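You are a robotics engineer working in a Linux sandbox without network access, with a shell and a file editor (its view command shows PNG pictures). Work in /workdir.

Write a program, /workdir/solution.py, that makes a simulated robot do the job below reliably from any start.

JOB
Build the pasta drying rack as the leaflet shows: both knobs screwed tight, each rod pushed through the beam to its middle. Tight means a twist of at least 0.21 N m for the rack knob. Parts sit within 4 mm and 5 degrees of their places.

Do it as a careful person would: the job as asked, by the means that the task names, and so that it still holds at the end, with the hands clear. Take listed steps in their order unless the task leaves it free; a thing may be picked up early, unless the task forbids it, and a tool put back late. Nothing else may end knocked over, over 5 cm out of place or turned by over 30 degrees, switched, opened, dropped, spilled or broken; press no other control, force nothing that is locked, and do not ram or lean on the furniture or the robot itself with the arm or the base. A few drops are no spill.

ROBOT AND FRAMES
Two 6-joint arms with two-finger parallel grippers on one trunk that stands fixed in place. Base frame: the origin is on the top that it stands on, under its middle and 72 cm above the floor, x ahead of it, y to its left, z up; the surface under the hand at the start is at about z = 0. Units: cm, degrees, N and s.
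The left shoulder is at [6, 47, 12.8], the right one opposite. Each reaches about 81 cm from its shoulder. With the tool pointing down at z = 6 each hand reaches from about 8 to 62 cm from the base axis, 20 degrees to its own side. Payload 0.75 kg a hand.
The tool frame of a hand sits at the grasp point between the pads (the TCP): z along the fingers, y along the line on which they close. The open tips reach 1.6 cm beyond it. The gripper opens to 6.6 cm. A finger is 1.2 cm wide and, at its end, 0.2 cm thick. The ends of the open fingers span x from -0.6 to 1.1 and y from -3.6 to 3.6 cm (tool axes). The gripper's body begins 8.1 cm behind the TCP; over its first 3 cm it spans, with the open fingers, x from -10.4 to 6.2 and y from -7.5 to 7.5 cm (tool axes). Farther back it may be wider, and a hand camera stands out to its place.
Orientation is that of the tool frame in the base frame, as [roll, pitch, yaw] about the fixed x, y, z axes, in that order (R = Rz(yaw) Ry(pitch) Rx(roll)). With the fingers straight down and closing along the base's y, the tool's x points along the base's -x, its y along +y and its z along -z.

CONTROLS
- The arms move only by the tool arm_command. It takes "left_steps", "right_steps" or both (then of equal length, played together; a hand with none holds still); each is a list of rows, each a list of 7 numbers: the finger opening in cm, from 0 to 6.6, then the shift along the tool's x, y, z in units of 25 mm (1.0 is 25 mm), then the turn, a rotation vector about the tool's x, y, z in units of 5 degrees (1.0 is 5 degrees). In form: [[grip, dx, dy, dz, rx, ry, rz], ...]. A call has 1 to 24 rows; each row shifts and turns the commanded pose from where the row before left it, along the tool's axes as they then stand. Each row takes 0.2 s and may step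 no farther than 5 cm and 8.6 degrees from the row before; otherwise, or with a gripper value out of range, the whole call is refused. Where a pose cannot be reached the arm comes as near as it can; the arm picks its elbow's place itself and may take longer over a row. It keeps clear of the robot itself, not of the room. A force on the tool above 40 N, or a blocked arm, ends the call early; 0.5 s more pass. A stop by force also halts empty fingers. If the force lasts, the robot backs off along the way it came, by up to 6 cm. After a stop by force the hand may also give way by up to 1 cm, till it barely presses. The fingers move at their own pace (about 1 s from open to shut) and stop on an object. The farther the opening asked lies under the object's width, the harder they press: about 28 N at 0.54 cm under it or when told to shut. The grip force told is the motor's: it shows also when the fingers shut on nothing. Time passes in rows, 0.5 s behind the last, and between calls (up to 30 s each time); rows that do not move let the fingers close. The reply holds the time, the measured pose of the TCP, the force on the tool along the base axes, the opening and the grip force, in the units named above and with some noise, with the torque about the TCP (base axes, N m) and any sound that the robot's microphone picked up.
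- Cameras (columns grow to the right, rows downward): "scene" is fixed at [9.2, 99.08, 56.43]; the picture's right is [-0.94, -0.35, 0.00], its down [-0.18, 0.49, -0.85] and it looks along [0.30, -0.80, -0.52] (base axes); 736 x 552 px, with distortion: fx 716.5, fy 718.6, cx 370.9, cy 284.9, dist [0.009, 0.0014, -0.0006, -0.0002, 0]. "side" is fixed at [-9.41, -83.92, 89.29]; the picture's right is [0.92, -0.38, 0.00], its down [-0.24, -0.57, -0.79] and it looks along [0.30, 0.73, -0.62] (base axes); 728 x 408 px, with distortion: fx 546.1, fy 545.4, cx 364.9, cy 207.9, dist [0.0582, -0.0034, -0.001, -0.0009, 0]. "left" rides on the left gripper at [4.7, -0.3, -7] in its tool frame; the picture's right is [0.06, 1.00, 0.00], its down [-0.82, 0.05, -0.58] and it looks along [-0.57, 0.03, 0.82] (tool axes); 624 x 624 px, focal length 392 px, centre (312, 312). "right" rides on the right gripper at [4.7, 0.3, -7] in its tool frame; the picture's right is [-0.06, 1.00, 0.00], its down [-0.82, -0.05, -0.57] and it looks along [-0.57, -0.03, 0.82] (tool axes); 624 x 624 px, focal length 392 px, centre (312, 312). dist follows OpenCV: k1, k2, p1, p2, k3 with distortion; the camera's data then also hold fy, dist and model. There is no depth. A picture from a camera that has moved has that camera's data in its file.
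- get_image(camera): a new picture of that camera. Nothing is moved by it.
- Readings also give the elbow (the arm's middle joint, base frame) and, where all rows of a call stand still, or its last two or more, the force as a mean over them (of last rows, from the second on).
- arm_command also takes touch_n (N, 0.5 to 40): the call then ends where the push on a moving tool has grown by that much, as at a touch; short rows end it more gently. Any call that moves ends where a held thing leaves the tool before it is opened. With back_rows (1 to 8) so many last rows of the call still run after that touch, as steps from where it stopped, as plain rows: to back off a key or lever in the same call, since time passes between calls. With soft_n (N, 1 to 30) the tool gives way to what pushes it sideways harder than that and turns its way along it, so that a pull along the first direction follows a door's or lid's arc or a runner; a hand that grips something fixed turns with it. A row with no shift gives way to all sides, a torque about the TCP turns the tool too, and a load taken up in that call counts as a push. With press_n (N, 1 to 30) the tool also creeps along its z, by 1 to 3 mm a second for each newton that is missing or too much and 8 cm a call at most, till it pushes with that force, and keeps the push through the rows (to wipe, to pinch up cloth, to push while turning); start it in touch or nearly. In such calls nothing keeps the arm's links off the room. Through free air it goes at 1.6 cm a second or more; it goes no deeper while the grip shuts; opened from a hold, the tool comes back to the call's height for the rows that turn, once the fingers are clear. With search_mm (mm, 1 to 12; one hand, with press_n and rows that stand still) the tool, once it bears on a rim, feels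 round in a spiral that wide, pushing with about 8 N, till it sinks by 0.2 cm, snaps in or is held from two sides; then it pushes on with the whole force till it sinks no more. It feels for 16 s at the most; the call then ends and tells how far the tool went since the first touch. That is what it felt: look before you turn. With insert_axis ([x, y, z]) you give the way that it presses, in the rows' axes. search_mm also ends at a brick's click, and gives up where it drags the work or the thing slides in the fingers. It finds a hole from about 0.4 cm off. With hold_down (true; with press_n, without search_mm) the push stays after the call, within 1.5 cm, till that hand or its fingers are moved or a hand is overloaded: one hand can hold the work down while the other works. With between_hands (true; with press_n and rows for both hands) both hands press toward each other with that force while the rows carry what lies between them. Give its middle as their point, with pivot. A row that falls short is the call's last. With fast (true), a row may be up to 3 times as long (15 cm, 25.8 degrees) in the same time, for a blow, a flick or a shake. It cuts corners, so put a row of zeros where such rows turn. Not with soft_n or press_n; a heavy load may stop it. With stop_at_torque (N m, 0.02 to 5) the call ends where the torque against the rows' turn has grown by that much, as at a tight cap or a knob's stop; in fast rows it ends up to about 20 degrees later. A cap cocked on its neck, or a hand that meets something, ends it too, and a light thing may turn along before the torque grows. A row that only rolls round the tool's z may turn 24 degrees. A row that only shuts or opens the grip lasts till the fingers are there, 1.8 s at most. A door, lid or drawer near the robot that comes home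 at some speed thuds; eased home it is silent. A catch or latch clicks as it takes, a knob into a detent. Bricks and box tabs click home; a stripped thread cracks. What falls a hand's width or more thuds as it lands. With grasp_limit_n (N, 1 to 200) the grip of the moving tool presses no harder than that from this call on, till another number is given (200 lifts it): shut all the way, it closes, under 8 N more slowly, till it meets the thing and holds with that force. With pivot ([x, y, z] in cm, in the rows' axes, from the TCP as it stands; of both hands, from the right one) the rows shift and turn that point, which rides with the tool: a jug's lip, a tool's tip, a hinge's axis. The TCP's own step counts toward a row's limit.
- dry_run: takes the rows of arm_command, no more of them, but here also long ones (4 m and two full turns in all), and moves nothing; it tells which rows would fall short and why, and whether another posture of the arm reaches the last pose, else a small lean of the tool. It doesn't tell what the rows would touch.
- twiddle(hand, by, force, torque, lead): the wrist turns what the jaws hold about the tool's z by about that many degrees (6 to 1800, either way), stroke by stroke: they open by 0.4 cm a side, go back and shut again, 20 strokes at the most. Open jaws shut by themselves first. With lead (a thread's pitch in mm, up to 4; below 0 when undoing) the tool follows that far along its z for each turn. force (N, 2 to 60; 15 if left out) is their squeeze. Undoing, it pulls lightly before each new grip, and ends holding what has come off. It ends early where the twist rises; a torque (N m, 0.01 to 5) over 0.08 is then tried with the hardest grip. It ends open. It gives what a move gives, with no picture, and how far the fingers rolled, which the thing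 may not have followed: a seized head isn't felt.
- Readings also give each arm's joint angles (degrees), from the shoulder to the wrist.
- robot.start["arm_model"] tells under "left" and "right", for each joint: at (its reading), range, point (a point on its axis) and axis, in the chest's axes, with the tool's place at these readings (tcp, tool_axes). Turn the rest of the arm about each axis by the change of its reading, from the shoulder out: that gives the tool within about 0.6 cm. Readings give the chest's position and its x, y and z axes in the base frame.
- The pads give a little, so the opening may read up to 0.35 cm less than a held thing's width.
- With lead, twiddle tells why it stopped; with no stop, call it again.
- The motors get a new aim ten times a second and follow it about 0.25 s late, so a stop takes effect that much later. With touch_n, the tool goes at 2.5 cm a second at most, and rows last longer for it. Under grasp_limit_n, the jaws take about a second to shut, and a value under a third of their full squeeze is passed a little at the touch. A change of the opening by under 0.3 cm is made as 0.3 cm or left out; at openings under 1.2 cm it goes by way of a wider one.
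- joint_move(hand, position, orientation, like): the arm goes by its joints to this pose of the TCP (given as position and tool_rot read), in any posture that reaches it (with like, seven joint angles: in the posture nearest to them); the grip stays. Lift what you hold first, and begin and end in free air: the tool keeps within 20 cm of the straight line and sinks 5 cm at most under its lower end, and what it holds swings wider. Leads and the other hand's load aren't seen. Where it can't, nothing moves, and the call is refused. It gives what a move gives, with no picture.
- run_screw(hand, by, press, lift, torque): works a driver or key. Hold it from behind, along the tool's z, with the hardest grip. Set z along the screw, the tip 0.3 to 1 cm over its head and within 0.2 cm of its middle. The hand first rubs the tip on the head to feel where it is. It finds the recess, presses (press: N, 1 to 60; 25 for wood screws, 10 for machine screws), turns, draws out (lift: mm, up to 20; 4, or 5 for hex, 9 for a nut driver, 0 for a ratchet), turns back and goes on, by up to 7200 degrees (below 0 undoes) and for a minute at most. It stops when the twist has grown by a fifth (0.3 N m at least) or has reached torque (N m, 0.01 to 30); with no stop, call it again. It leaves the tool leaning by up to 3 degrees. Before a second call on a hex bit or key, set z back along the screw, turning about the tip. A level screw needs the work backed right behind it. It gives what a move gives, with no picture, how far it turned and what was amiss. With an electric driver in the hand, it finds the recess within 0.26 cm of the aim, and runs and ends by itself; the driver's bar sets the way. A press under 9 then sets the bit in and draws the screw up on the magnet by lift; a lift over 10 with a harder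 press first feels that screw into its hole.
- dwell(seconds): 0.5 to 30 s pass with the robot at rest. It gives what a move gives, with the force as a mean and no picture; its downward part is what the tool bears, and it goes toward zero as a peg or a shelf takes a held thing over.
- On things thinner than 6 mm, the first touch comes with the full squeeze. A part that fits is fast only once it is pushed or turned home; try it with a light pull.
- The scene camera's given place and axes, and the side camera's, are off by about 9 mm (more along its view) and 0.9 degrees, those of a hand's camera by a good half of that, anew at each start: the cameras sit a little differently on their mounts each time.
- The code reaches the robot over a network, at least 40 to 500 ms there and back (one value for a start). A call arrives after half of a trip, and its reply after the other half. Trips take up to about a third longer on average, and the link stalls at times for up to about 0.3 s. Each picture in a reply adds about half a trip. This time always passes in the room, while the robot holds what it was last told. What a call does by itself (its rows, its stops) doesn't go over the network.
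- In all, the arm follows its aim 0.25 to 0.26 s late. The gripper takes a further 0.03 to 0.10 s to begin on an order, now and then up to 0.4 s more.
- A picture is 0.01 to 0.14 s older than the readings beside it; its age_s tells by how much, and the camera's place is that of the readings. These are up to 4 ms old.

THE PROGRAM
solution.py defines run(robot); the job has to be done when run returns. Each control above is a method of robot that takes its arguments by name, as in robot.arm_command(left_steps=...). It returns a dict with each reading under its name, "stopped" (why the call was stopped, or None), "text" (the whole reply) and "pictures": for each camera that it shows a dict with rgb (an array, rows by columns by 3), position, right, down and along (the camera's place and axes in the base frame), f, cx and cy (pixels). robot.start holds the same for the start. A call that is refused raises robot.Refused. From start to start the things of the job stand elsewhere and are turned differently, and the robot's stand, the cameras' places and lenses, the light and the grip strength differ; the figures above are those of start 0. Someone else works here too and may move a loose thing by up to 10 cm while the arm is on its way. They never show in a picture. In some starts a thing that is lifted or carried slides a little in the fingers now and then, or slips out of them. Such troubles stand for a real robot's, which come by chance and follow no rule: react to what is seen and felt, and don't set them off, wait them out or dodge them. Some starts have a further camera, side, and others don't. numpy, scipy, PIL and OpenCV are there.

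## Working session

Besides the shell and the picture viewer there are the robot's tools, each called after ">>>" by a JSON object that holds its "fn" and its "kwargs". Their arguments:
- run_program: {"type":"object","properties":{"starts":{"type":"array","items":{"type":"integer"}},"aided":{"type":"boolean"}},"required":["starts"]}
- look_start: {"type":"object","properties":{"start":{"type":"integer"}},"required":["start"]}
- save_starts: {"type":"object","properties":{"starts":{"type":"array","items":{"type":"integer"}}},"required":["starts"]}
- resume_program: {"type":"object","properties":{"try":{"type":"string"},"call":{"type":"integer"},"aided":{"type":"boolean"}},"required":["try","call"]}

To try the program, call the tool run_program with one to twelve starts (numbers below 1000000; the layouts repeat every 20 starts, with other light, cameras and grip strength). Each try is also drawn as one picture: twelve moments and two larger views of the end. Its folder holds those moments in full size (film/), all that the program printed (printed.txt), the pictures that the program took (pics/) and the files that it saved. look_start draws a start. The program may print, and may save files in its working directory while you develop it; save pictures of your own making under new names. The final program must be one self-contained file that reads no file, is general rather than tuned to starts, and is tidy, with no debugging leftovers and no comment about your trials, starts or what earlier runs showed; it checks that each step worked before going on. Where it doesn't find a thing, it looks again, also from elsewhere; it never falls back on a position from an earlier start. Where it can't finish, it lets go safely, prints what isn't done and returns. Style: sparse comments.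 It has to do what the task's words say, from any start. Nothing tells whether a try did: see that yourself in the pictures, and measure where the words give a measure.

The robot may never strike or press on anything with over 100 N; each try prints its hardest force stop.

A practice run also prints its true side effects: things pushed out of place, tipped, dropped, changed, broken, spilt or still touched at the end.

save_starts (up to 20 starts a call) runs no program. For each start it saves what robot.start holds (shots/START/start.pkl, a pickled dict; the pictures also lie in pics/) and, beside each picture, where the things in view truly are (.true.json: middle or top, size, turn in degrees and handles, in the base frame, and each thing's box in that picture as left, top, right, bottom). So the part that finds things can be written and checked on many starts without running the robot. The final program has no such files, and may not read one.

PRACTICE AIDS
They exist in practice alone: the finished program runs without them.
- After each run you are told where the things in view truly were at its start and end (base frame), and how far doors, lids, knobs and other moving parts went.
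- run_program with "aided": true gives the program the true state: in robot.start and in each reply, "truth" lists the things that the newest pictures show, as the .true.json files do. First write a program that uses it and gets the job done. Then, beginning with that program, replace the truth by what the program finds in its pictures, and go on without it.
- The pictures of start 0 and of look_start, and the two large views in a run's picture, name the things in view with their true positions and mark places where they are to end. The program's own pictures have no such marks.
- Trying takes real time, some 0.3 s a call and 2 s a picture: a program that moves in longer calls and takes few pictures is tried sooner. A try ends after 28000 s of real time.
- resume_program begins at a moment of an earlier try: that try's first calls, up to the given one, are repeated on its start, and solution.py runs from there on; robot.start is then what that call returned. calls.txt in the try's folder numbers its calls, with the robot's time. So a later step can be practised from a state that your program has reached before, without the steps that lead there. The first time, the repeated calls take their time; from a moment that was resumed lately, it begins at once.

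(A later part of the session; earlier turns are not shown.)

```bash
cd /workdir; cat src/e_cell.py
```

```text
# The cell: both arms, the room, and what every step needs

NEAR, WIDE = (8, 5, 3, 3), (20, 12, 8, 5, 3, 3)
HOMES = {"left": pose(DOWN, (24, 56, 30)), "right": pose(DOWN, (26, -26, 24))}
COUNTS = {"knob": 2, "beam": 1, "post": 2, "rod": 7}
OPENINGS = {"post": 4.2, "beam": 5.0, "knob": 5.0, "rod": 2.8}
WIDTHS = {"post": 2.13, "beam": 2.75, "knob": 2.87, "rod": 0.9}
SURVEY = [[(40, 50), (20, 50), (20, 22), (42, 20)], [(36, -4), (28, -22)]]
LYING, FALLEN = (1, 1, 0.05, 0.1, 0.1, 5), (1, 1, 1, 5, 5, 5)
# How a knob or the beam can lie: tipped by so much, with its middle so high.
TIPS = {"knob": ((0, 1.2), (90, 1.47), (-90, 1.47), (180, 1.2)), "beam": ((0, 1.4), (90, 1.4))}


def on_table(part, spread=LYING):
    if spread is FALLEN and part.kind != "knob":
        return spread_about(lengthwise(part.spine[-1] - part.spine[0], part.pose[:3, 3]), part, (1, 1, 1, 2, 5, 5))
    return spread_about(shift(part.pose[:3, 3]), part, spread)


def in_fingers(part):
    return spread_about(part.holder.tool @ shift(Z), part, (0.4, 0.15, 0.4, 0.3, 4, 0.6))


def squared(part):
    """A held part's place once the pads have centred it and lie flat on it."""
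    M = part.place
    if part.kind == "rod":
        M = pose(swing(-X, M[:3, 0] * -np.sign(M[0, 0])) @ DOWN, M[:3, 3])
    elif part.kind == "knob":
        M = pose(swing(-Z, M[:3, 2]) @ DOWN, M[:3, 3])
    across = M[:3, np.argmax(np.abs(M[1, :3]))]
    M = about(Z, swing(across, Y * np.sign(across[1]))) @ M
    return shift(-M[1, 3] * Y) @ M


def lengthwise(axis, origin):
    """A frame with its x along the axis and its y level."""
    level = rot(heading(axis) * Z)
    return pose(swing(level[:, 0], axis) @ level, origin)


def attitudes(part):
    """The ways in which a part may lie at its spot, first as it is laid out."""
    M = part.pose
    if part.kind == "beam":
        level = lengthwise(-M[:3, 1] * np.sign(M[1, 1]), M[:3, 3]) @ pose(rot(90 * Z))
        return [level, level @ pose(rot(90 * Y))]
    if part.kind == "knob":
        upright = shift(M[:3, 3] - 0.27 * Z * (abs(M[2, 2]) < 0.7))
        return [upright, upright @ pose(DOWN)] + [upright @ pose(rot(yaw * Z) @ rot(90 * X), 0.27 * Z) for yaw in range(0, 360, 15)]
    return [M]


def tumbled(part):
    return part.kind == "knob" and part.pose[2, 2] < 0.7


def grasps(arm, part):
    """Tool poses for taking a part, the best first."""
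    M = part.pose
    if tumbled(part):
        return
    if part.kind == "post":
        for lean, skew in itertools.product((36, 28, 18), (0, 4, -4, 7, -7, 10, -10)):
            frame = lengthwise(M[:3, 2], apply(M, -4 * Z) + Z * (1 + abs(skew) / 50))
            yield frame @ pose(rot(skew / 2 * Z) @ rot(skew * X) @ rot(lean * Y) @ rot(180 * Z) @ DOWN)
    elif part.kind == "beam":
        # A beam that lies on its side goes on with the hand level, which leaves little room for a lean.
        for lean in (20, 12, 4) if M[2, 2] > 0.7 else (-4, 4, 12):
            yield lengthwise(-M[:3, 1] * np.sign(M[1, 1]), M[:3, 3] + 0.7 * Z) @ pose(rot(-lean * Y) @ DOWN)
    elif part.kind == "knob":
        outward = heading(M[:3, 3] - arm.shoulder)
        for yaw in sorted(range(-180, 180, 20), key=abs):
            yield pose(rot((outward + yaw) * Z) @ DOWN, M[:3, 3] + 1.1 * Z)
    else:
        spots, lean, side = ((-3.5,), 12, -1) if arm.name == "left" else ((5.7, 5.0), 0, 1)
        away = M[:3, 0] * np.sign(M[0, 0])
        rolls, depths = (0, 10, -10, 15, -15, 20, -20, 30, -30, -40), (0.6, 0.9, 1.15, 1.35)[:3 + part.astray * (not part.holder)]
        for axis, roll, along, depth in itertools.product((away, -away), rolls, spots, depths):
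            R = rot(side * roll * X) @ rot(-lean * Y) @ DOWN
            yield lengthwise(axis, M[:3, 3]) @ pose(R, along * X) @ shift(-depth * Z)


def makeshift_grasps(_, part):
    """Tool poses that serve only for moving or turning a part; for a knob, those nearest to its top come first."""
    if part.kind == "knob":
        top = part.pose[:3, 2]
        head = part.pose[:3, 3] + 0.4 * top * [1, 1, 0] + 0.2 * Z
        yaws = range(0, 360, 20) if abs(top[2]) > 0.7 else heading(top) + np.array([0, 180])
        turns = [rot(yaw * Z) @ rot(lean * Y) @ DOWN for lean in range(-45, 46, 15) for yaw in yaws]
        yield from (pose(R, head) @ shift(-0.8 * Z) for R in sorted(turns, key=lambda R: angle(-R[:, 2], top) // 8))
        return
    axis, depths = unit(part.spine[-1] - part.spine[0]), (0.7, 1.1, 1.35) if part.kind == "rod" else (0.8, 1.4, 1.9)
    rolls = (0, 20, -20, 35, -35) if part.kind == "rod" else (0,)
    spots = sorted((along for along in range(-12, 13, 3) if abs(along) < part.half.max() - 1), key=abs)
    for along, side, lean, roll, depth in itertools.product(spots, (1, -1), (0, 20, -20), rolls, depths):
        yield lengthwise(side * axis, part.pose[:3, 3]) @ pose(rot(roll * X) @ rot(lean * Y) @ DOWN, along * X) @ shift(-depth * Z)


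def opening_for(part, choices):
    return OPENINGS[part.kind] if choices is grasps else WIDTHS[part.kind] + 0.9


class Cell:
    def __init__(self, robot):
        self.robot, self.reading = robot, robot.start
        self.arms = self.left, self.right = Arm(self, "left"), Arm(self, "right")
        self.room, self.base, self.spots = Room(self.arms), None, {}

    def call(self, name, **arguments):
        self.reading = getattr(self.robot, name)(**arguments)
        for arm in self.arms:
            arm.refresh()
        return self.reading

    def picture(self, camera):
        return self.robot.get_image(camera=camera)["pictures"][camera]

    def check_hold(self, arm):
        for part in self.room.load(arm):
            if arm.width < WIDTHS.get(part.kind, 2) - 0.5:
                part.hand_to(None)
                note("  SLIP", part.kind, "t", self.reading["t"], part.pose[:3, 3])
                raise Trouble(f"the {part.kind} slipped out of the {arm.name} hand")

    def loose(self, kind):
        return [part for part in self.room.parts if part.kind == kind and not part.holder]

    def missing(self):
        return sum(COUNTS.values()) - sum(part is not self.base and not part.ghost for part in self.room.parts)

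    def parked(self, arm):
        return norm((arm.tool - HOMES[arm.name])[:3, 3]) < 3

    def park(self, arm):
        if not self.parked(arm):
            self.room.travel(arm, HOMES[arm.name])

    def look_from(self, arm, tool, opening=None):
        arm.jaws(arm.grip if opening is None else opening)
        self.room.travel(arm, tool)
        self.call("dwell", seconds=0.5)
        return arm.look()

    def look_at(self, arm, target, distance, direction, stray=50):
        return self.look_from(arm, self.room.vantage(arm, target, distance, direction, stray))

    def fit(self, views, spreads, others=None, **options):
        for view in views:
            view.pose = view.tool @ view.arm.mount
        return Fit(views, spreads, others or self.room.parts, **options)

    def align(self, views, spreads, **options):
        """A fit after which the pictures keep the camera places that it found."""
        fit = self.fit(views, spreads, **options)
        for view in views:
            view.tool = view.pose @ inv(view.arm.mount)
        return fit

    def best_fit(self, views, part, spread, places, enough=1.0, searches=(NEAR,), others=None):
        """Fits a part from each of several starting places, till one is good enough; keeps the best."""
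        results = []
        for part.place, reaches in itertools.product(places, searches):
            fit = self.fit(views, {part: spread}, others, reaches=reaches)
            if fit.share(part) > enough:
                return fit
            results.append((fit, part.place))
        fit, part.place = max(results, key=lambda result: result[0].tally[part][0] * result[0].share(part))
        return fit

    def sight_base(self, view):
        """Where the camera stood relative to the base, with the weights of that measurement."""
        start = view.pose
        bases = [self.base] * bool(self.base) + list(candidates([view], "base", [], 1.3, most=1))
        for k, base in itertools.product(range(10), bases):
            view.pose = start @ twist(self.room.random.normal(size=6) * [0.3, 0.3, 1.5, 0.5, 0.5, 0.5] * (k > 1))
            fit = Fit([view], {base: FIXED, view: (2, 2, 1.5, 4, 4, 4)}, reaches=((10, 6, 3, 3), WIDE)[k % 2])
            if fit.share(base) > 0.87 and fit.doubt(view)[3:].max() < 1.6 and np.sum(fit.matched[base][:, 13] == SOCKET) > 8:
                self.base = self.base or base
                covariance = 2 * fit.covariance[view] + np.diag(np.square([0.01] * 3 + [0.02] * 3))
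                return view, inv(base.pose) @ view.pose, np.linalg.cholesky(inv(covariance)).T
        note("  no sight", view.arm.name)
        return None

    def calibrate(self):
        """Both arms look at the base from postures far apart."""
        room, sightings, self.base = self.room, [], None
        room.fixtures["clutter"] = (shift(30, 0, 0), np.array([40, 90, 7]))
        self.park(self.right)
        for arm in self.arms:
            seen, direction = [], -Z + 0.5 * Y * (arm is self.right)
            for k in range(20):
                if not seen:
                    target = self.base.pose[:3, 3] if self.base else np.array([33, (22, 8, 36)[k % 3], 0])
                    tool = room.vantage(arm, target, 40 - k % 8, rot(8 * (k % 4) * (-1) ** k * Y) @ direction)
                else:
                    target = apply(self.base.pose, (-4 if arm is self.right else (-4, 4)[k % 2]) * Y)
                    postures = np.array([q for q, along in room.viewpoints(arm, target, (33, 26, 29)[k % 3], direction, 55)
                                         if angle(along, -Z) < 52 and room.clearance(arm, q) > 4]).reshape(-1, 6)
                    if not len(postures):
                        continue
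                    novelty = norm((postures[:, None] - seen) * [1.5, 1.5, 1.5, 1, 1, 0.4], axis=-1).min(1)
                    tool = arm.tool_at(postures[np.argsort(novelty)[len(novelty) * 9 // 10]])
                sighting = self.sight_base(self.look_from(arm, tool))
                if sighting:
                    sightings.append(sighting)
                    seen.append(arm.joints)
                    misses = calibrate(self.arms, sightings, self.base)
                    arm.calibrated = len(seen) > 2
                if len(seen) == (8 if arm is self.left else 6):
                    break
            else:
                raise Trouble(f"the {arm.name} camera does not make out the base")
            note(arm.name, misses.round(1), arm.bias, np.median(arm.casts, 0))
            self.park(arm)
            if np.sum(misses > 8) > 1:
                raise Trouble("the pictures of the base do not agree")
        room.parts = [self.base]

    def find(self, views, kind, fallen):
        """Adds the missing parts of a kind that the pictures show best."""
        missing, found = COUNTS[kind] - sum(part.kind == kind for part in self.room.parts), []
        levels = LEVELS[kind][:bool(missing) * (3 if fallen else 1)]
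        for part in (part for level in levels for part in candidates(views, kind, self.room.parts, level, *(0.25, 5) * fallen)):
            spread, places = (FALLEN, attitudes(part)[::3]) if fallen else (LYING, [part.place])
            fit = self.best_fit(views, part, on_table(part, spread), places, 0.85, (NEAR, WIDE)[:1 + fallen])
            if fallen: note("  try", kind, fit.share(part), fit.doubt(part)[:3], part.spine[[0, -1]].ravel())
            if fit.share(part) > 0.68 - 0.08 * fallen and part.spine[:, 2].min() > part.half.min() - 0.4 and not part.ghost:
                found.append((fit.share(part) * min(fit.tally[part][0] / 100, 1), part))
            if not fallen and sum(share > 0.85 for share, _ in found) > missing:
                break
        for share, part in sorted(found, key=lambda entry: -entry[0]):
            if missing and not any(box_distance(*other.box, np.c_[part.spine, [0.2] * 5])[1:-1].max() < 0 for other in self.room.parts):
                if kind == "post" and stud_evidence(views, part, self.room.parts) < 0:
                    part.pose = part.pose @ pose(rot(180 * X))
                self.room.parts.append(part)
                missing -= 1
                note("  found", kind, share, part.pose[:3, 3])

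    def survey(self):
        """Finds all loose parts anew. While one is missing, the places where it may be stuck are kept clear of."""
        room, views = self.room, []
        room.fixtures["clutter"] = (shift(30, 0, 0), np.array([40, 90, 7]))
        for stray in (0, 6, 10):
            for arm, targets in zip(self.arms, SURVEY):
                arm.jaws(6.6)
                for target in targets + stray * room.random.uniform(-1, 1, (len(targets), 2)):
                    views.append(self.look_at(arm, np.r_[target, 0], 42 - stray, -Z, 25 + 3 * stray))
                self.park(arm)
            ghosts = [part for part in room.parts if part.ghost]
            self.find_base(views)
            room.parts = [part for part in room.parts if part is self.base or part.holder]
            for fallen, kind in itertools.product((False, True)[:1 + bool(self.spots)], COUNTS):
                self.find(views, kind, fallen)
            if not self.missing():
                break
            room.parts += ghosts
        del room.fixtures["clutter"]

    def find_base(self, views):
        base, before = self.base, self.base.pose
        guesses = [guess.pose for guess in candidates(views, "base", [], 1.3, most=3)]
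        nearby = [before @ twist(x) for x in self.room.random.normal(size=(30, 6)) * [1.5, 1.5, 0, 0, 0, 7]]
        others = [part for part in self.room.parts if part.holder]
        fit = self.best_fit(views, base, on_table(base), [before] + guesses + nearby, 0.75, (WIDE,), others)
        note("  base", fit.share(base), untwist(inv(before) @ base.pose))
        if fit.share(base) < 0.55:
            base.pose = before
            raise Trouble("the base is not to be seen")

    def locate(self, views, part, spread, least=0.55):
        before = part.place
        fit = self.best_fit(views, part, on_table(part, spread), [before], 0.75, (NEAR, WIDE))
        note("  locate", part.kind, fit.share(part), len(fit.matched[part]), untwist(inv(before) @ part.place), fit.doubt(part)[:3].max())
        if fit.share(part) < least:
            part.place = before
        return bool(fit.share(part) >= least)

    def find_top(self, arm, part, views):
        """Tells which way up a knob or the beam lies; with a second, slanting look unless it is plainly upright."""
        places = attitudes(part)
        for spread in (LYING, FALLEN):
            if spread is FALLEN:
                views.append(self.look_at(arm, part.spine, 23, 0.8 * unit(part.pose[:3, 3] - arm.shoulder) - Z))
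            results = []
            for k, part.place in enumerate(places):
                fit = self.best_fit(views, part, on_table(part, spread), [part.place], 0.75, (NEAR, WIDE))
                results.append((fit.tally[part][0] * fit.share(part) * (1 if k else 1.08), fit.share(part), part.place))
            _, share, part.place = max(results, key=lambda result: result[0])
            note("  top", part.kind, [round(r[0]) for r in results[:2]], round(max(r[0] for r in results[2:] + [(0,)])), share, part.pose[:3, 2:].T.ravel())
            if share > 0.8 and part.pose[2, 2] > 0.7:
                return

    def find_stud(self, arm, post, views):
        for end in (1, -1, 0):
            evidence = stud_evidence(views, post, self.room.parts)
            note("  stud", evidence)
            if abs(evidence) > 0.2:
                post.pose = post.pose @ pose(rot(180 * X * (evidence < 0)))
                return
            views.append(self.look_at(arm, apply(post.pose, 12 * end * Z), 24, -Z))
        raise Trouble("cannot tell the post's ends apart")

    def grasp_for(self, arm, part, choices=grasps, gaps=(0.05,)):
        for gap, grasp in itertools.product(gaps, choices(arm, part)):
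            way = [grasp @ shift(-back * Z) for back in (5, 3, 1.5, 0)]
            if self.room.fits(arm, way + [shift(6 * Z) @ grasp], gap, opening_for(part, choices), [part]):
                return grasp
        return None

    def approach(self, arm, part, choices):
        """Brings the open hand near a part, measuring it on the way; gives the grasp, or None if none fits."""
        spread = (0.6, 0.6, 0.6, 2, 2, 2) if part.holder else LYING
        arm.jaws(6.6)
        views = [self.look_at(arm, part.spine, 28, -Z)]
        if part.kind in TIPS:
            self.find_top(arm, part, views)
        seen = self.locate(views, part, spread)
        if seen and part.kind == "post":
            self.find_stud(arm, part, views)
        gaps = (0.6, 0.3, 0.05, -0.15) if part.kind == "knob" and choices is grasps else (0.05, -0.15)
        for least in (0.75, 0.5) * seen:
            grasp, before = self.grasp_for(arm, part, choices, gaps), part.pose
            if grasp is None:
                return None
            views.append(self.look_from(arm, grasp @ shift(-5 * Z), OPENINGS[part.kind]))
            if self.locate(views[-1:], part, np.minimum(spread, (0.2, 0.2, 0.2, 0.5, 0.5, 0.5)), least):
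                return part.pose @ inv(before) @ grasp
            self.locate(views, part, FALLEN, 0.7)
        raise Trouble(f"the {part.kind} is not where it was")

    def pick(self, arm, part, choices=grasps):
        """Takes a part from where it lies, or from the other hand, unless a closer look rules these grasps out."""
        giver, grasp = part.holder, self.approach(arm, part, choices)
        if grasp is None:
            return
        arm.jaws(opening_for(part, choices))
        arm.move(grasp @ shift(-0.6 * Z), 0.8)
        arm.move(grasp, 0.3, rest=1)
        arm.settle(grasp, within=0.2, tries=2)
        note("  grasp off", untwist(inv(grasp) @ arm.tool), "t", self.reading["t"])
        if norm((arm.tool - grasp)[:3, 3]) < 0.45:
            arm.jaws(0)
        if abs(arm.width - WIDTHS[part.kind]) > 0.3:
            raise Trouble(f"missed the {part.kind}")
        if giver:
            self.let_go(part, arm)
        part.hand_to(arm)
        part.place = squared(part)
        if giver:
            self.park(giver)
            return
        if min(box_distance(*box, moved(part.pose, part_balls(part))).min() for box in self.room.pedestals) < 1:
            arm.move(shift(1.2 * X + 0.8 * Z) @ arm.tool, 0.4)
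        arm.move(shift(6 * Z) @ arm.tool)

    def in_hand(self, part, view):
        """Measures how a held part sits between the pads."""
        M = part.place = squared(part)
        places = [about(Z, rot(pitch * Y)) @ M for pitch in (0, 5, -5, 10, -10, 16, -16, 23, -23)]
        fit = self.best_fit([view], part, in_fingers(part), places, 0.8, (NEAR, WIDE))
        note("  in hand", part.kind, fit.share(part), len(fit.matched[part]), untwist(inv(M) @ part.place))
        if fit.share(part) < 0.55:
            part.place = M
            raise Trouble(f"cannot see how the {part.kind} sits in the hand")

    def let_go(self, part, holder):
        arm = part.holder
        part.hand_to(holder)
        arm.jaws(OPENINGS.get(part.kind, OPENINGS["post"]))
        arm.withdraw()

    def first_spots(self, part):
        """Where to let go of a post or rod, how it then lies, and the gap wanted: at or near where they were found."""
        spots = self.spots[part.kind]
        if part.kind == "rod":
            spots = spots + [lengthwise(spot[:3, 2], (*spot[:2, 3], 0.5)) for spot in self.spots["post"]]
            spots = [spot @ pose(rot(yaw * Z) @ rot(roll * X)) for roll in (0, 20, -20, 40, -40) for spot in spots for yaw in (0, 180)]
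        for gap, lift, stray in ((0.6, 0.1, 0), (0.6, 0.5, 0), (0.3, 0.5, 1.5), (0.3, 1.2, 3), (-9, 2.5, 3)):
            for spot in spots * (1 + 20 * bool(stray) // len(spots)):
                spot = shift(*self.room.random.normal(size=2) * stray, 0) @ spot
                yield shift(lift * Z) @ spot, spot, gap

    def open_spots(self, part):
        """The same for a knob or the beam: anywhere on the open table, the most nearly upright first."""
        points = sorted(itertools.product(range(14, 50, 4), range(-8, 50, 4)), key=lambda point: norm(point - part.pose[:2, 3]))
        for gap, (tip, height), point, yaw in itertools.product((2, 0.5), TIPS[part.kind], points, range(0, 360, 20)):
            spot = pose(rot(yaw * Z) @ rot(tip * Y), (*point, height))
            balls = moved(spot, part_balls(part))
            if balls[:, 1].max() < 52 and min(box_distance(*box, balls).min() for box in self.room.fixtures.values()) > gap:
                yield shift(0.1 * Z) @ spot, spot, gap

    def handy(self, part, spot):
        """Whether the left hand could take a held part from that spot and get on with it."""
        before, part.holder, part.place = (part.holder, part.place), None, spot
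        ready = not tumbled(part)
        grasp = self.grasp_for(self.left, part, grasps if ready else makeshift_grasps, (0.2,))
        part.holder, part.place = before
        return grasp is not None and (ready or angle(-grasp[:3, 2], spot[:3, 2]) < angle(Z, spot[:3, 2]) - 40)

    def put_down(self, part):
        arm, room = part.holder, self.room
        boxes = room.pedestals + [other.box for other in room.parts if other is not part]
        for spot, rest, gap in (self.open_spots if part.kind in TIPS else self.first_spots)(part):
            tool, balls = spot @ inv(part.place), moved(spot, part_balls(part))
            if (room.fits(arm, [shift(5 * Z) @ tool, tool, tool @ shift(-3 * Z)], 0.05, OPENINGS[part.kind], [part]) and
                    min(box_distance(*box, balls).min() for box in boxes) > gap and (gap < 1 or self.handy(part, rest))):
                note("  put", part.kind, gap, rest[:3, 3], rest[:3, 2], angle(tool[:3, 2], -Z))
                room.travel(arm, shift(5 * Z) @ tool)
                arm.move(tool, 0.5, free=False)
                self.let_go(part, None)
                part.pose = rest
                return
        raise Trouble(f"there is no room to lay the {part.kind} down")

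    def back_off(self):
        """Empties the hands and takes them off the work."""
        if self.base:
            self.base.hand_to(None)
        for arm in self.arms:
            if not self.room.load(arm):
                arm.jaws(max(arm.grip, min(arm.width + 1.8, 6.6)))
                if self.room.clearance(arm, arm.joints) < 1:
                    arm.withdraw()
        for arm in self.arms[::-1]:
            for part in self.room.load(arm):
                self.put_down(part)
            self.park(arm)
```

```bash
cd /workdir; sed -n 1,339p src/f_job.py
```

```text
# The job. Posts and beam are placed in the frame of the base, knobs and rods in that of the beam.

HEIGHTS = {"post": 1.3 - SOCKET_DEPTH + POST_LENGTH / 2, "beam": 1.3 - SOCKET_DEPTH + POST_LENGTH + 1.4, "knob": 2.6, "rod": 0}
ENDS = {"right": -SOCKET_Y, "left": SOCKET_Y}
SCREWING_REACH = 44.5
ROD_END, LIGHT_GRIP = 10.5, 3
# Spreads: how far the base may have been nudged, the beam swayed, the right camera's place mistaken, a rod moved in its hole.
NUDGE, SWAY = (0.5, 0.5, 0.1, 0.1, 0.1, 2), (0.15, 0.1, 0.08, 0.1, 1, 1)
MISTAKE, PLAY = (0.5, 0.5, 0.5, 1, 1, 1), (1, 0.05, 0.05, 0.1, 1.5, 1.5)
# For each kind: the camera's distance, its lines of sight, the part's spread, and where to search from.
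INSPECTIONS = {
    "post": (32, [(0.8, -0.4, -1), (0.8, 0.3, -0.8)], (0.15, 0.15, 0.3, 0.7, 0.7, 2), [pose()]),
    "beam": (28, [(1, -0.4, -0.8), (1, 0.2, -1.2)], (0.3, 0.3, 0.4, 1, 1, 1), [pose(), shift(Z)]),
    "knob": (20, [(0.8, -0.7, -0.9), (1, 0.1, -1)], (0.05, 0.05, 0.5, 1, 1, 0.1), [pose(), shift(0.8 * Z)]),
    "rod": (30, [(0, -0.3, -1)], PLAY,
            [pose(rot(droop * np.sign(x) * Y)) @ shift(x * X) for x in np.arange(-12, 3.1, 1.5) for droop in (0, 2.8)]),
}


class Job(Cell):
    def __init__(self, robot):
        super().__init__(robot)
        self.rack, self.twists = {}, {}
        self.outlook, self.unpushed, self.tip_error = None, None, 0.1

    @property
    def beam(self):
        return self.rack.get(("beam", 0))

    def seat(self, kind, y):
        return self.base if kind in ("post", "beam") else self.beam, shift(0, y, HEIGHTS[kind])

    def install(self, part, y):
        part.holder, part.place = self.seat(part.kind, y)
        self.rack[part.kind, y] = part

    def take_stock(self):
        self.survey()
        if self.missing():
            raise Trouble("not all parts are to be seen")
        self.spots = {kind: [part.pose for part in self.loose(kind)] for kind in COUNTS}
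        rods, beams = self.loose("rod"), self.loose("beam")
        ends = np.vstack([apply(rod.pose, [ROD_LENGTH / 2 * X, -ROD_LENGTH / 2 * X]) for rod in rods])
        back = max(beams[0].pose[0, 3] + 5, 47)
        studs = [apply(post.pose, (POST_LENGTH / 2 + STUD_LENGTH) * Z) for post in self.loose("post")]
        left = min([100] + [stud[1] - 3 for stud in studs if stud[0] > back + 2])
        self.room.set_bounds(back, left, np.mean(sorted(ends[:, 1])[:2]) - 4.5)
        rest = pose(square(sum(rod.pose[:3, :3] for rod in rods)), (*np.mean([rod.pose[:2, 3] for rod in rods], 0), 0))
        for side in (-1, 1):
            self.room.fixtures["rail", side] = (rest @ shift(7.95 * side * X), np.array([1.0, 13.5, 1.9]))
            self.room.fixtures["crossbar", side] = (rest @ shift(10 * side * Y), np.array([7.2, 1.1, 0.65]))

    def fetch(self, kind):
        """The left hand takes a loose part. One that lies badly is first moved or turned; a far rod is handed over."""
        self.park(self.right)
        for _ in range(6):
            parts = sorted((part for part in self.loose(kind) if not part.ghost), key=lambda part: (not part.astray, -part.pose[1, 3]))
            options = [(arm, part, grasps) for part in parts for arm in self.arms[:1 + (kind == "rod")]]
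            options += [(arm, part, makeshift_grasps) for part in parts for arm in self.arms[:1 + (kind != "post")]]
            arm, part, choices = next((option for option in options if self.grasp_for(*option) is not None), [None] * 3)
            if part is None:
                break
            self.pick(arm, part, choices)
            if part.holder is self.right and choices is grasps:
                self.offer(part)
                self.pick(self.left, part)
            if part.holder is self.left and choices is grasps:
                return part
            if part.holder:
                self.in_hand(part, arm.look())
                self.park(self.right)
                self.put_down(part)
            self.park(arm)
        raise Trouble(f"there is no {kind} that can be taken")

    def offer(self, rod):
        """The right hand holds a rod where the left can take it."""
        room, right = self.room, self.right
        joints, tool = right.joints, right.tool
        for k in range(400):
            middle = np.array([26, 0, 14]) + room.random.normal(size=3) * [4, 5, 3] * k / 100
            offered = pose(rot(room.random.normal() * k / 8 * Z) @ rot(room.random.uniform(55, 75) * X), middle) @ inv(rod.place)
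            if room.fits(right, [offered, offered @ shift(-5 * Z)], 3):
                right.joints, right.tool = right.posture(offered), offered
                grasp = self.grasp_for(self.left, rod)
                roomy = grasp is not None and room.fits(self.left, [grasp], 2, skip=[rod])
                right.joints, right.tool = joints, tool
                if roomy:
                    return self.in_hand(rod, self.look_from(right, offered))
        raise Trouble("there is no room to hand a rod over")

    def sight_rack(self, views):
        """Measures the base and then the beam, which sways with the posts."""
        base, beam = self.base, self.beam
        base.pose = before = pose(rot(heading(base.pose[:3, 0]) * Z), (*base.pose[:2, 3], 1.3))
        if beam:
            self.install(beam, 0)
        fit = self.fit(views, {base: NUDGE})
        note("  rack", fit.share(base), len(fit.matched[base]), untwist(inv(before) @ base.pose))
        if beam:
            fit = self.sight_beam(views, beam.place)
        if fit.share(beam or base) < 0.55:
            base.pose = before
            raise Trouble("the rack is not where it was")

    def sight_beam(self, views, place):
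        self.beam.place = place
        sway = spread_about(self.base.pose, self.beam, SWAY)
        fit = self.best_fit(views, self.beam, sway, [pose(rot(lean * Y)) @ place for lean in (0, 1.5, -1.5, 3, 4.5)], 0.8)
        note("  beam", fit.share(self.beam), len(fit.matched[self.beam]), untwist(shift(-HEIGHTS["beam"] * Z) @ self.beam.place))
        return fit

    def inspect(self, kind, y):
        """How far the part at a seat of the rack is off its place; None if it is not there."""
        room, (holder, place) = self.room, self.seat(kind, y)
        distance, directions, spread, offsets = INSPECTIONS[kind]
        part = Part(kind, place)
        part.holder = holder
        self.left.jaws(6.6)
        views = [self.look_at(self.left, part.spine, distance, self.base.pose[:3, :3] @ way, 30) for way in directions]
        if kind == "rod":
            self.post_observer(y)
        if (kind, y) in self.rack:
            self.rack.pop((kind, y)).hand_to(None)
        if kind == "rod":
            views = self.both_views(*views)
        else:
            self.sight_rack(views)
        others = [other for other in room.parts if not other.ghost]
        fit = self.best_fit(views, part, spread, [place @ offset for offset in offsets], others=others)
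        note("  inspect", kind, y, len(fit.matched[part]), fit.share(part), fit.doubt(part)[:3].max(), untwist(inv(place) @ part.place))
        if fit.share(part) < {"knob": 0.35, "rod": 0.65}.get(kind, 0.55):
            return None
        room.parts, self.rack[kind, y] = others + [part], part
        if fit.doubt(part)[:3].max() > 0.25:
            raise Trouble(f"cannot make out how the {kind} sits")
        return untwist(inv(place) @ part.place)

    def post_stands(self, y):
        off = self.inspect("post", y)
        return off is not None and off[2] < 0.45 and norm(off[3:5]) < 3

    def beam_sits(self, y):
        off = self.inspect("beam", y)
        return off is not None and off[2] < 0.45 and norm(off[3:]) < 2.5

    def knob_is_tight(self, y):
        off = self.inspect("knob", y)
        return off is not None and off[2] < 0.25 and self.twists.get(y, 0) > 0.23

    def rod_is_centred(self, y):
        believed = self.rack["rod", y].place[0, 3] if ("rod", y) in self.rack else np.inf
        off = self.inspect("rod", y)
        if off is None:
            return False
        if abs(believed) < 0.15 and abs(off[0]) < 0.5:
            self.tip_error = np.clip(self.tip_error + 0.6 * (off[0] - believed), -0.25, 0.3)
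        note("  tip error", self.tip_error)
        return abs(off[0]) < 0.2

    def set_post(self, y):
        arm, room, base = self.left, self.room, self.base
        if ("post", y) in self.rack:
            raise Trouble("the post sticks in its socket")
        post = self.fetch("post")

        def socket(turn):
            return base.pose @ pose(rot(turn * Z), (0, y, 1.3))

        def holding(turn, *foot):
            return socket(turn) @ shift(foot) @ shift(POST_LENGTH / 2 * Z) @ inv(post.place)

        looks = ((-6, -5, 4), (-6, 5, 4), (2.2, 0, 2.5))
        turns = [turn for turn in (-90, 0, 90, 180)
                 if room.fits(arm, [holding(turn, *foot) for foot in looks + ((0, 0, -1.4),)], 0.5, skip=[post])]
        if not turns:
            raise Trouble("there is no way to the socket")
        turn = turns[0]
        room.travel(arm, holding(turn, *looks[0]))
        for _ in range(4):
            views = []
            for foot in looks:
                arm.move(holding(turn, *foot), rest=2)
                views.append(arm.look())
                self.in_hand(post, views[-1])
            self.sight_rack(views)
            hover = holding(turn, -0.05, 0, 0.5)
            arm.move(hover, 0.5)
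            arm.settle(hover, apply(post.place, -POST_LENGTH / 2 * Z), 0.1, 3)
            for z in (0.2, -0.2, -0.5, -0.8, -1.2):
                blocked = arm.move(holding(turn, -0.05, 0, z), 0.1, free=False)
                foot = apply(inv(socket(turn)) @ post.pose, -POST_LENGTH / 2 * Z)
                if blocked or foot[2] > z + 0.8:
                    break
            note("  foot", foot)
            if foot[2] < -0.6 and not blocked:
                break
            arm.move(shift(2.5 * Z) @ arm.tool, 0.3, free=False)
        else:
            raise Trouble("the post does not go in")
        self.install(post, y)
        arm.jaws(3.0)
        arm.jaws(5.0)
        arm.withdraw()

    def stretch(self, base):
        return norm((apply(base, -SOCKET_Y * Y) - self.left.shoulder)[:2])

    def within_reach(self):
        return self.stretch(self.base.pose) < SCREWING_REACH + 1.2

    def draw_near(self):
        """Slides the base till the left hand can reach down on both studs."""
        arm, room, base, post = self.left, self.room, self.base, self.rack["post", SOCKET_Y]

        def clear(way):
            balls = [moved(part.pose, part_balls(part)) for part in room.parts if part is not base and not part.holder]
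            return min(box_distance(base.pose @ shift(s * way), base.half, np.vstack(balls)).min() for s in (0.3, 0.6, 1))

        def grip(turn, M):
            return M @ pose(rot(turn * Z) @ rot(-58 * Y) @ rot(180 * Z) @ DOWN, (0, SOCKET_Y, 6.2))

        if self.within_reach():
            return
        self.survey()
        ways = [next((way for way in np.outer(np.arange(1, 40, 0.5), rot(bend * Z) @ Y)
                      if self.stretch(base.pose @ shift(way)) < SCREWING_REACH), None) for bend in (0, 6, -6, 12, -12, 18, 26)]
        ways = sorted((way for way in ways if way is not None), key=lambda way: -min(clear(way), 1.0))
        for way, turn in itertools.product(ways, (-90, 0, 90)):
            tools = [grip(turn, base.pose @ shift(s * way)) for s in np.linspace(0, 1, 5)]
            if room.fits(arm, [tools[0] @ shift(-5 * Z)] + tools + [tools[-1] @ shift(-5 * Z)], 0.3, 5.0, [post]):
                break
        else:
            raise Trouble("the base cannot be drawn nearer")
        note("  slide", way, clear(way), turn)
        self.sight_rack([self.look_from(arm, tools[0] @ shift(-5 * Z), 5.0)])
        arm.move(grip(turn, base.pose), 0.8, rest=1)
        arm.jaws(0)
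        base.hand_to(arm)
        arm.move(grip(turn, base.pose @ shift(way + 0.7 * unit(way))), 0.4, free=False)
        self.let_go(base, None)
        self.sight_rack([self.look_at(arm, base.pose[:3, 3], 38, -Z)])

    def set_beam(self, y):
        arm, room, base = self.left, self.room, self.base
        if self.beam:
            raise Trouble("the beam sticks on the studs")
        if not all(map(self.post_stands, ENDS.values())):
            raise Trouble("a post does not stand right")
        self.draw_near()
        beam = self.fetch("beam")

        def seat():
            a, b = (apply(self.rack["post", end].pose, (POST_LENGTH / 2 + STUD_LENGTH) * Z) for end in ENDS.values())
            return pose(rot((heading(b - a) - 90) * Z), (*(a + b)[:2] / 2, base.pose[2, 3] + HEIGHTS["beam"]))

        def holding(lift, aside=0):
            return seat() @ shift(aside, 0, lift) @ inv(beam.place)

        def watch():
            views = [self.right.look(), arm.look()]
            self.fit(views, {beam: in_fingers(beam), base: np.minimum(NUDGE, 0.3), views[0]: MISTAKE}, reaches=WIDE)
            note("  watch", untwist(beam.place), untwist(base.pose))
            return untwist(inv(seat()) @ beam.pose)

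        room.travel(arm, holding(STUD_LENGTH + 2))
        self.right.jaws(6.6)
        room.travel(self.right, room.vantage(self.right, apply(seat(), -8 * Y), 26, seat()[:3, :3] @ (1, 0.4, -0.2), 35))
        self.call("dwell", seconds=0.5)
        for aside in (0, 0, 0.2, -0.2):
            watch()
            arm.move(holding(STUD_LENGTH + 0.7), 0.4, rest=2)
            watch()
            arm.settle(holding(STUD_LENGTH + 0.4, aside), within=0.06)
            arm.move(holding(STUD_LENGTH - 1.3, aside), 0.15, free=False)
            off = watch()
            note("  beam off", off)
            if off[2] < STUD_LENGTH - 0.7 and abs(off[3]) < 1.5:
                break
            arm.move(holding(STUD_LENGTH + 1.5), 0.3, free=False)
        else:
            raise Trouble("the beam does not go over the studs")
        arm.move(holding(0.2), 0.15, free=False)
        self.let_go(beam, base)
        self.install(beam, y)
        for end in ENDS.values():
            self.install(self.rack["post", end], end)
        self.park(self.right)

    def over_stud(self, y, height, roll, held=Z):
        """The tool points down with its last joint at roll; the held point is above the knob's seat."""
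        point = apply(self.beam.pose, (0, y, HEIGHTS["knob"] + height))
        q = self.left.posture(pose(DOWN, point + Z), -360)
        if q is None:
            raise Trouble("the stud is out of reach")
        R = self.left.tool_at([*q[:5], roll])[:3, :3]
        return pose(R, point - R @ held)

    def start_knob(self, y):
        arm, knob = self.left, self.fetch("knob")
        views = [self.look_from(arm, self.over_stud(y, 3.5, roll)) for roll in (-50, -140)]
        self.in_hand(knob, views[-1])
        self.sight_rack(views)
        held = knob.place[:3, 3]
        arm.move(self.over_stud(y, 1.6, -140, held), 0.4)
        arm.settle(self.over_stud(y, 1.5, -140, held), held)
        arm.move(self.over_stud(y, 0.4, -140, held), 0.1, free=False)
        note("  knob at", apply(inv(self.beam.pose), knob.pose[:3, 3]))
        arm.trace([self.over_stud(y, 0.45, roll, held) for roll in range(-132, 141, 8)], free=False)
        self.install(knob, y)

    def screw_knob(self, y):
        arm, idle, tests = self.left, [], 0

        def regrip(height, roll):
            arm.jaws(4.0)
            arm.roll(roll - arm.joints[5], 20)
            arm.move(self.over_stud(y, height, roll), 0.3, rest=1)
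            arm.jaws(0)
            if abs(arm.width - WIDTHS["knob"]) > 0.3:
                raise Trouble("the knob is not on its stud")

        self.draw_near()
        if ("knob", y) in self.rack:
            height = self.rack["knob", y].place[2, 3] - HEIGHTS["knob"]
            self.sight_rack([self.look_from(arm, self.over_stud(y, 4.5, -140), 4.0)])
        else:
            height, self.twists[y] = 0.6, 0
            self.start_knob(y)
        for stroke in range(14):
            regrip(max(height - 0.08 * stroke, 0) - 0.1, -140)
            if not arm.roll(280, 12, stop_at_torque=0.08):
                idle.append(arm.torque)
                continue
            regrip(-0.1, -100)
            twists = [0]
            # On in small steps, till the twist is ample or the pads begin to slip.
```

```bash
cd /workdir; cat dev/runner.py; cat dev/build.py; ls dev | tr '\n' ' '; tail -32 src/f_job.py; cat runs/073_start137/printed.txt | head -30
```

```text
import sys,time; sys.path.insert(0,'/workdir/dev')
from lab import *
def run(robot): play(Job(Counted(robot)))
"Concatenates src into one file without the development notes, and lists unused names."
import ast, glob, re, sys
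src=''.join(open(f).read() for f in sorted(glob.glob('/workdir/src/[a-y]_*.py')))
lines=[l for l in src.split('\n') if not re.match(r'\s*(if \w+: )?note\(',l) and not l.rstrip().endswith('# dev')]
out='\n'.join(lines); tree=ast.parse(out)
open(sys.argv[1] if sys.argv[1:] else '/workdir/dev/final.py','w').write(out)
for fn in ast.walk(tree):
    if isinstance(fn,ast.FunctionDef):
        names=[n for n in ast.walk(fn) if isinstance(n,ast.Name)]
        loads={n.id for n in names if isinstance(n.ctx,ast.Load)}
        un={n.id for n in names if isinstance(n.ctx,ast.Store)}|{a.arg for a in fn.args.args}
        un-=loads|{'_','self'}
        if un: print('unused in',fn.name,un)
words=re.findall(r'\w+',out)
for n in ast.walk(tree):
    if isinstance(n,(ast.FunctionDef,ast.ClassDef)) and words.count(n.name)<2: print('unused def',n.name)
    if isinstance(n,ast.Attribute) and isinstance(n.ctx,ast.Store) and words.count(n.attr)<2: print('unused attr',n.attr)
for n in tree.body:
    if isinstance(n,ast.Assign):
        for t in ast.walk(n):
            if isinstance(t,ast.Name) and isinstance(t.ctx,ast.Store) and words.count(t.id)<2: print('unused const',t.id)
print(len(lines),'lines, longest',max(map(len,lines)),'note' in words)
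__pycache__ ba.pkl ba.py build.py e1.py e2.py e3.py e4.py e5.py e6.py ed.py ends.py ends2.py f.py final.py fit.pkl kit.py lab.py lagfit.py lay.py m.py m.sh mock.py mock2.py mock3.py mock4.py p.py plot.py r.sh runner.py s.sh t1.py t10.py t11.py t12.py t13.py t14.py t15.py t16.py t17.py t18.py t19.py t2.py t20.py t21.py t22.py t23.py t24.py t25.py t26.py t3.py t30.py t31.py t32.py t33.py t34.py t35.py t36.py t37.py t38.py t39.py t4.py t40.py t41.py t42.py t43.py t44.py t45.py t46.py t47.py t5.py t6.py t7.py t8.py t9.py vis.py                     self.survey()
                    if check(*where):
                        return True
                    if self.missing():
                        self.survey()
                action(*where)
                if not check or check(*where):
                    return True
                print(f"{name}: not right yet")
                mishap = self.missing() > 0
            except (Trouble, self.robot.Refused) as trouble:
                print(f"{name}: {trouble}")
                mishap = True
        return False

    def stand_down(self):
        """Leaves both hands empty and clear of the work."""
        for _ in range(3):
            with contextlib.suppress(Trouble, self.robot.Refused):
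                self.back_off()
                for arm in self.arms:
                    self.park(arm)
                return


def run(robot):
    job = Job(robot)
    steps = list(job.steps())
    while steps and job.attempt(*steps[0]):
        steps.pop(0)
    job.stand_down()
    print("Not done: " + ", ".join(step[0] for step in steps) if steps else "The rack is built.")
the right knob: the knob is not where it was
rod 5: not right yet
rod 6: not right yet
rod 6: the rod is not in its hole
rod 6: the rod is not in its hole
rod 6: the rod is not in its hole
rod 6: not right yet
rod 6: the rod is not in its hole
rod 6: the rod is not in its hole
rod 6: the rod is not in its hole
rod 6: the rod is not in its hole
rod 6: the rod is not in its hole
Not done: rod 6, rod 7, the last look at the rods
```

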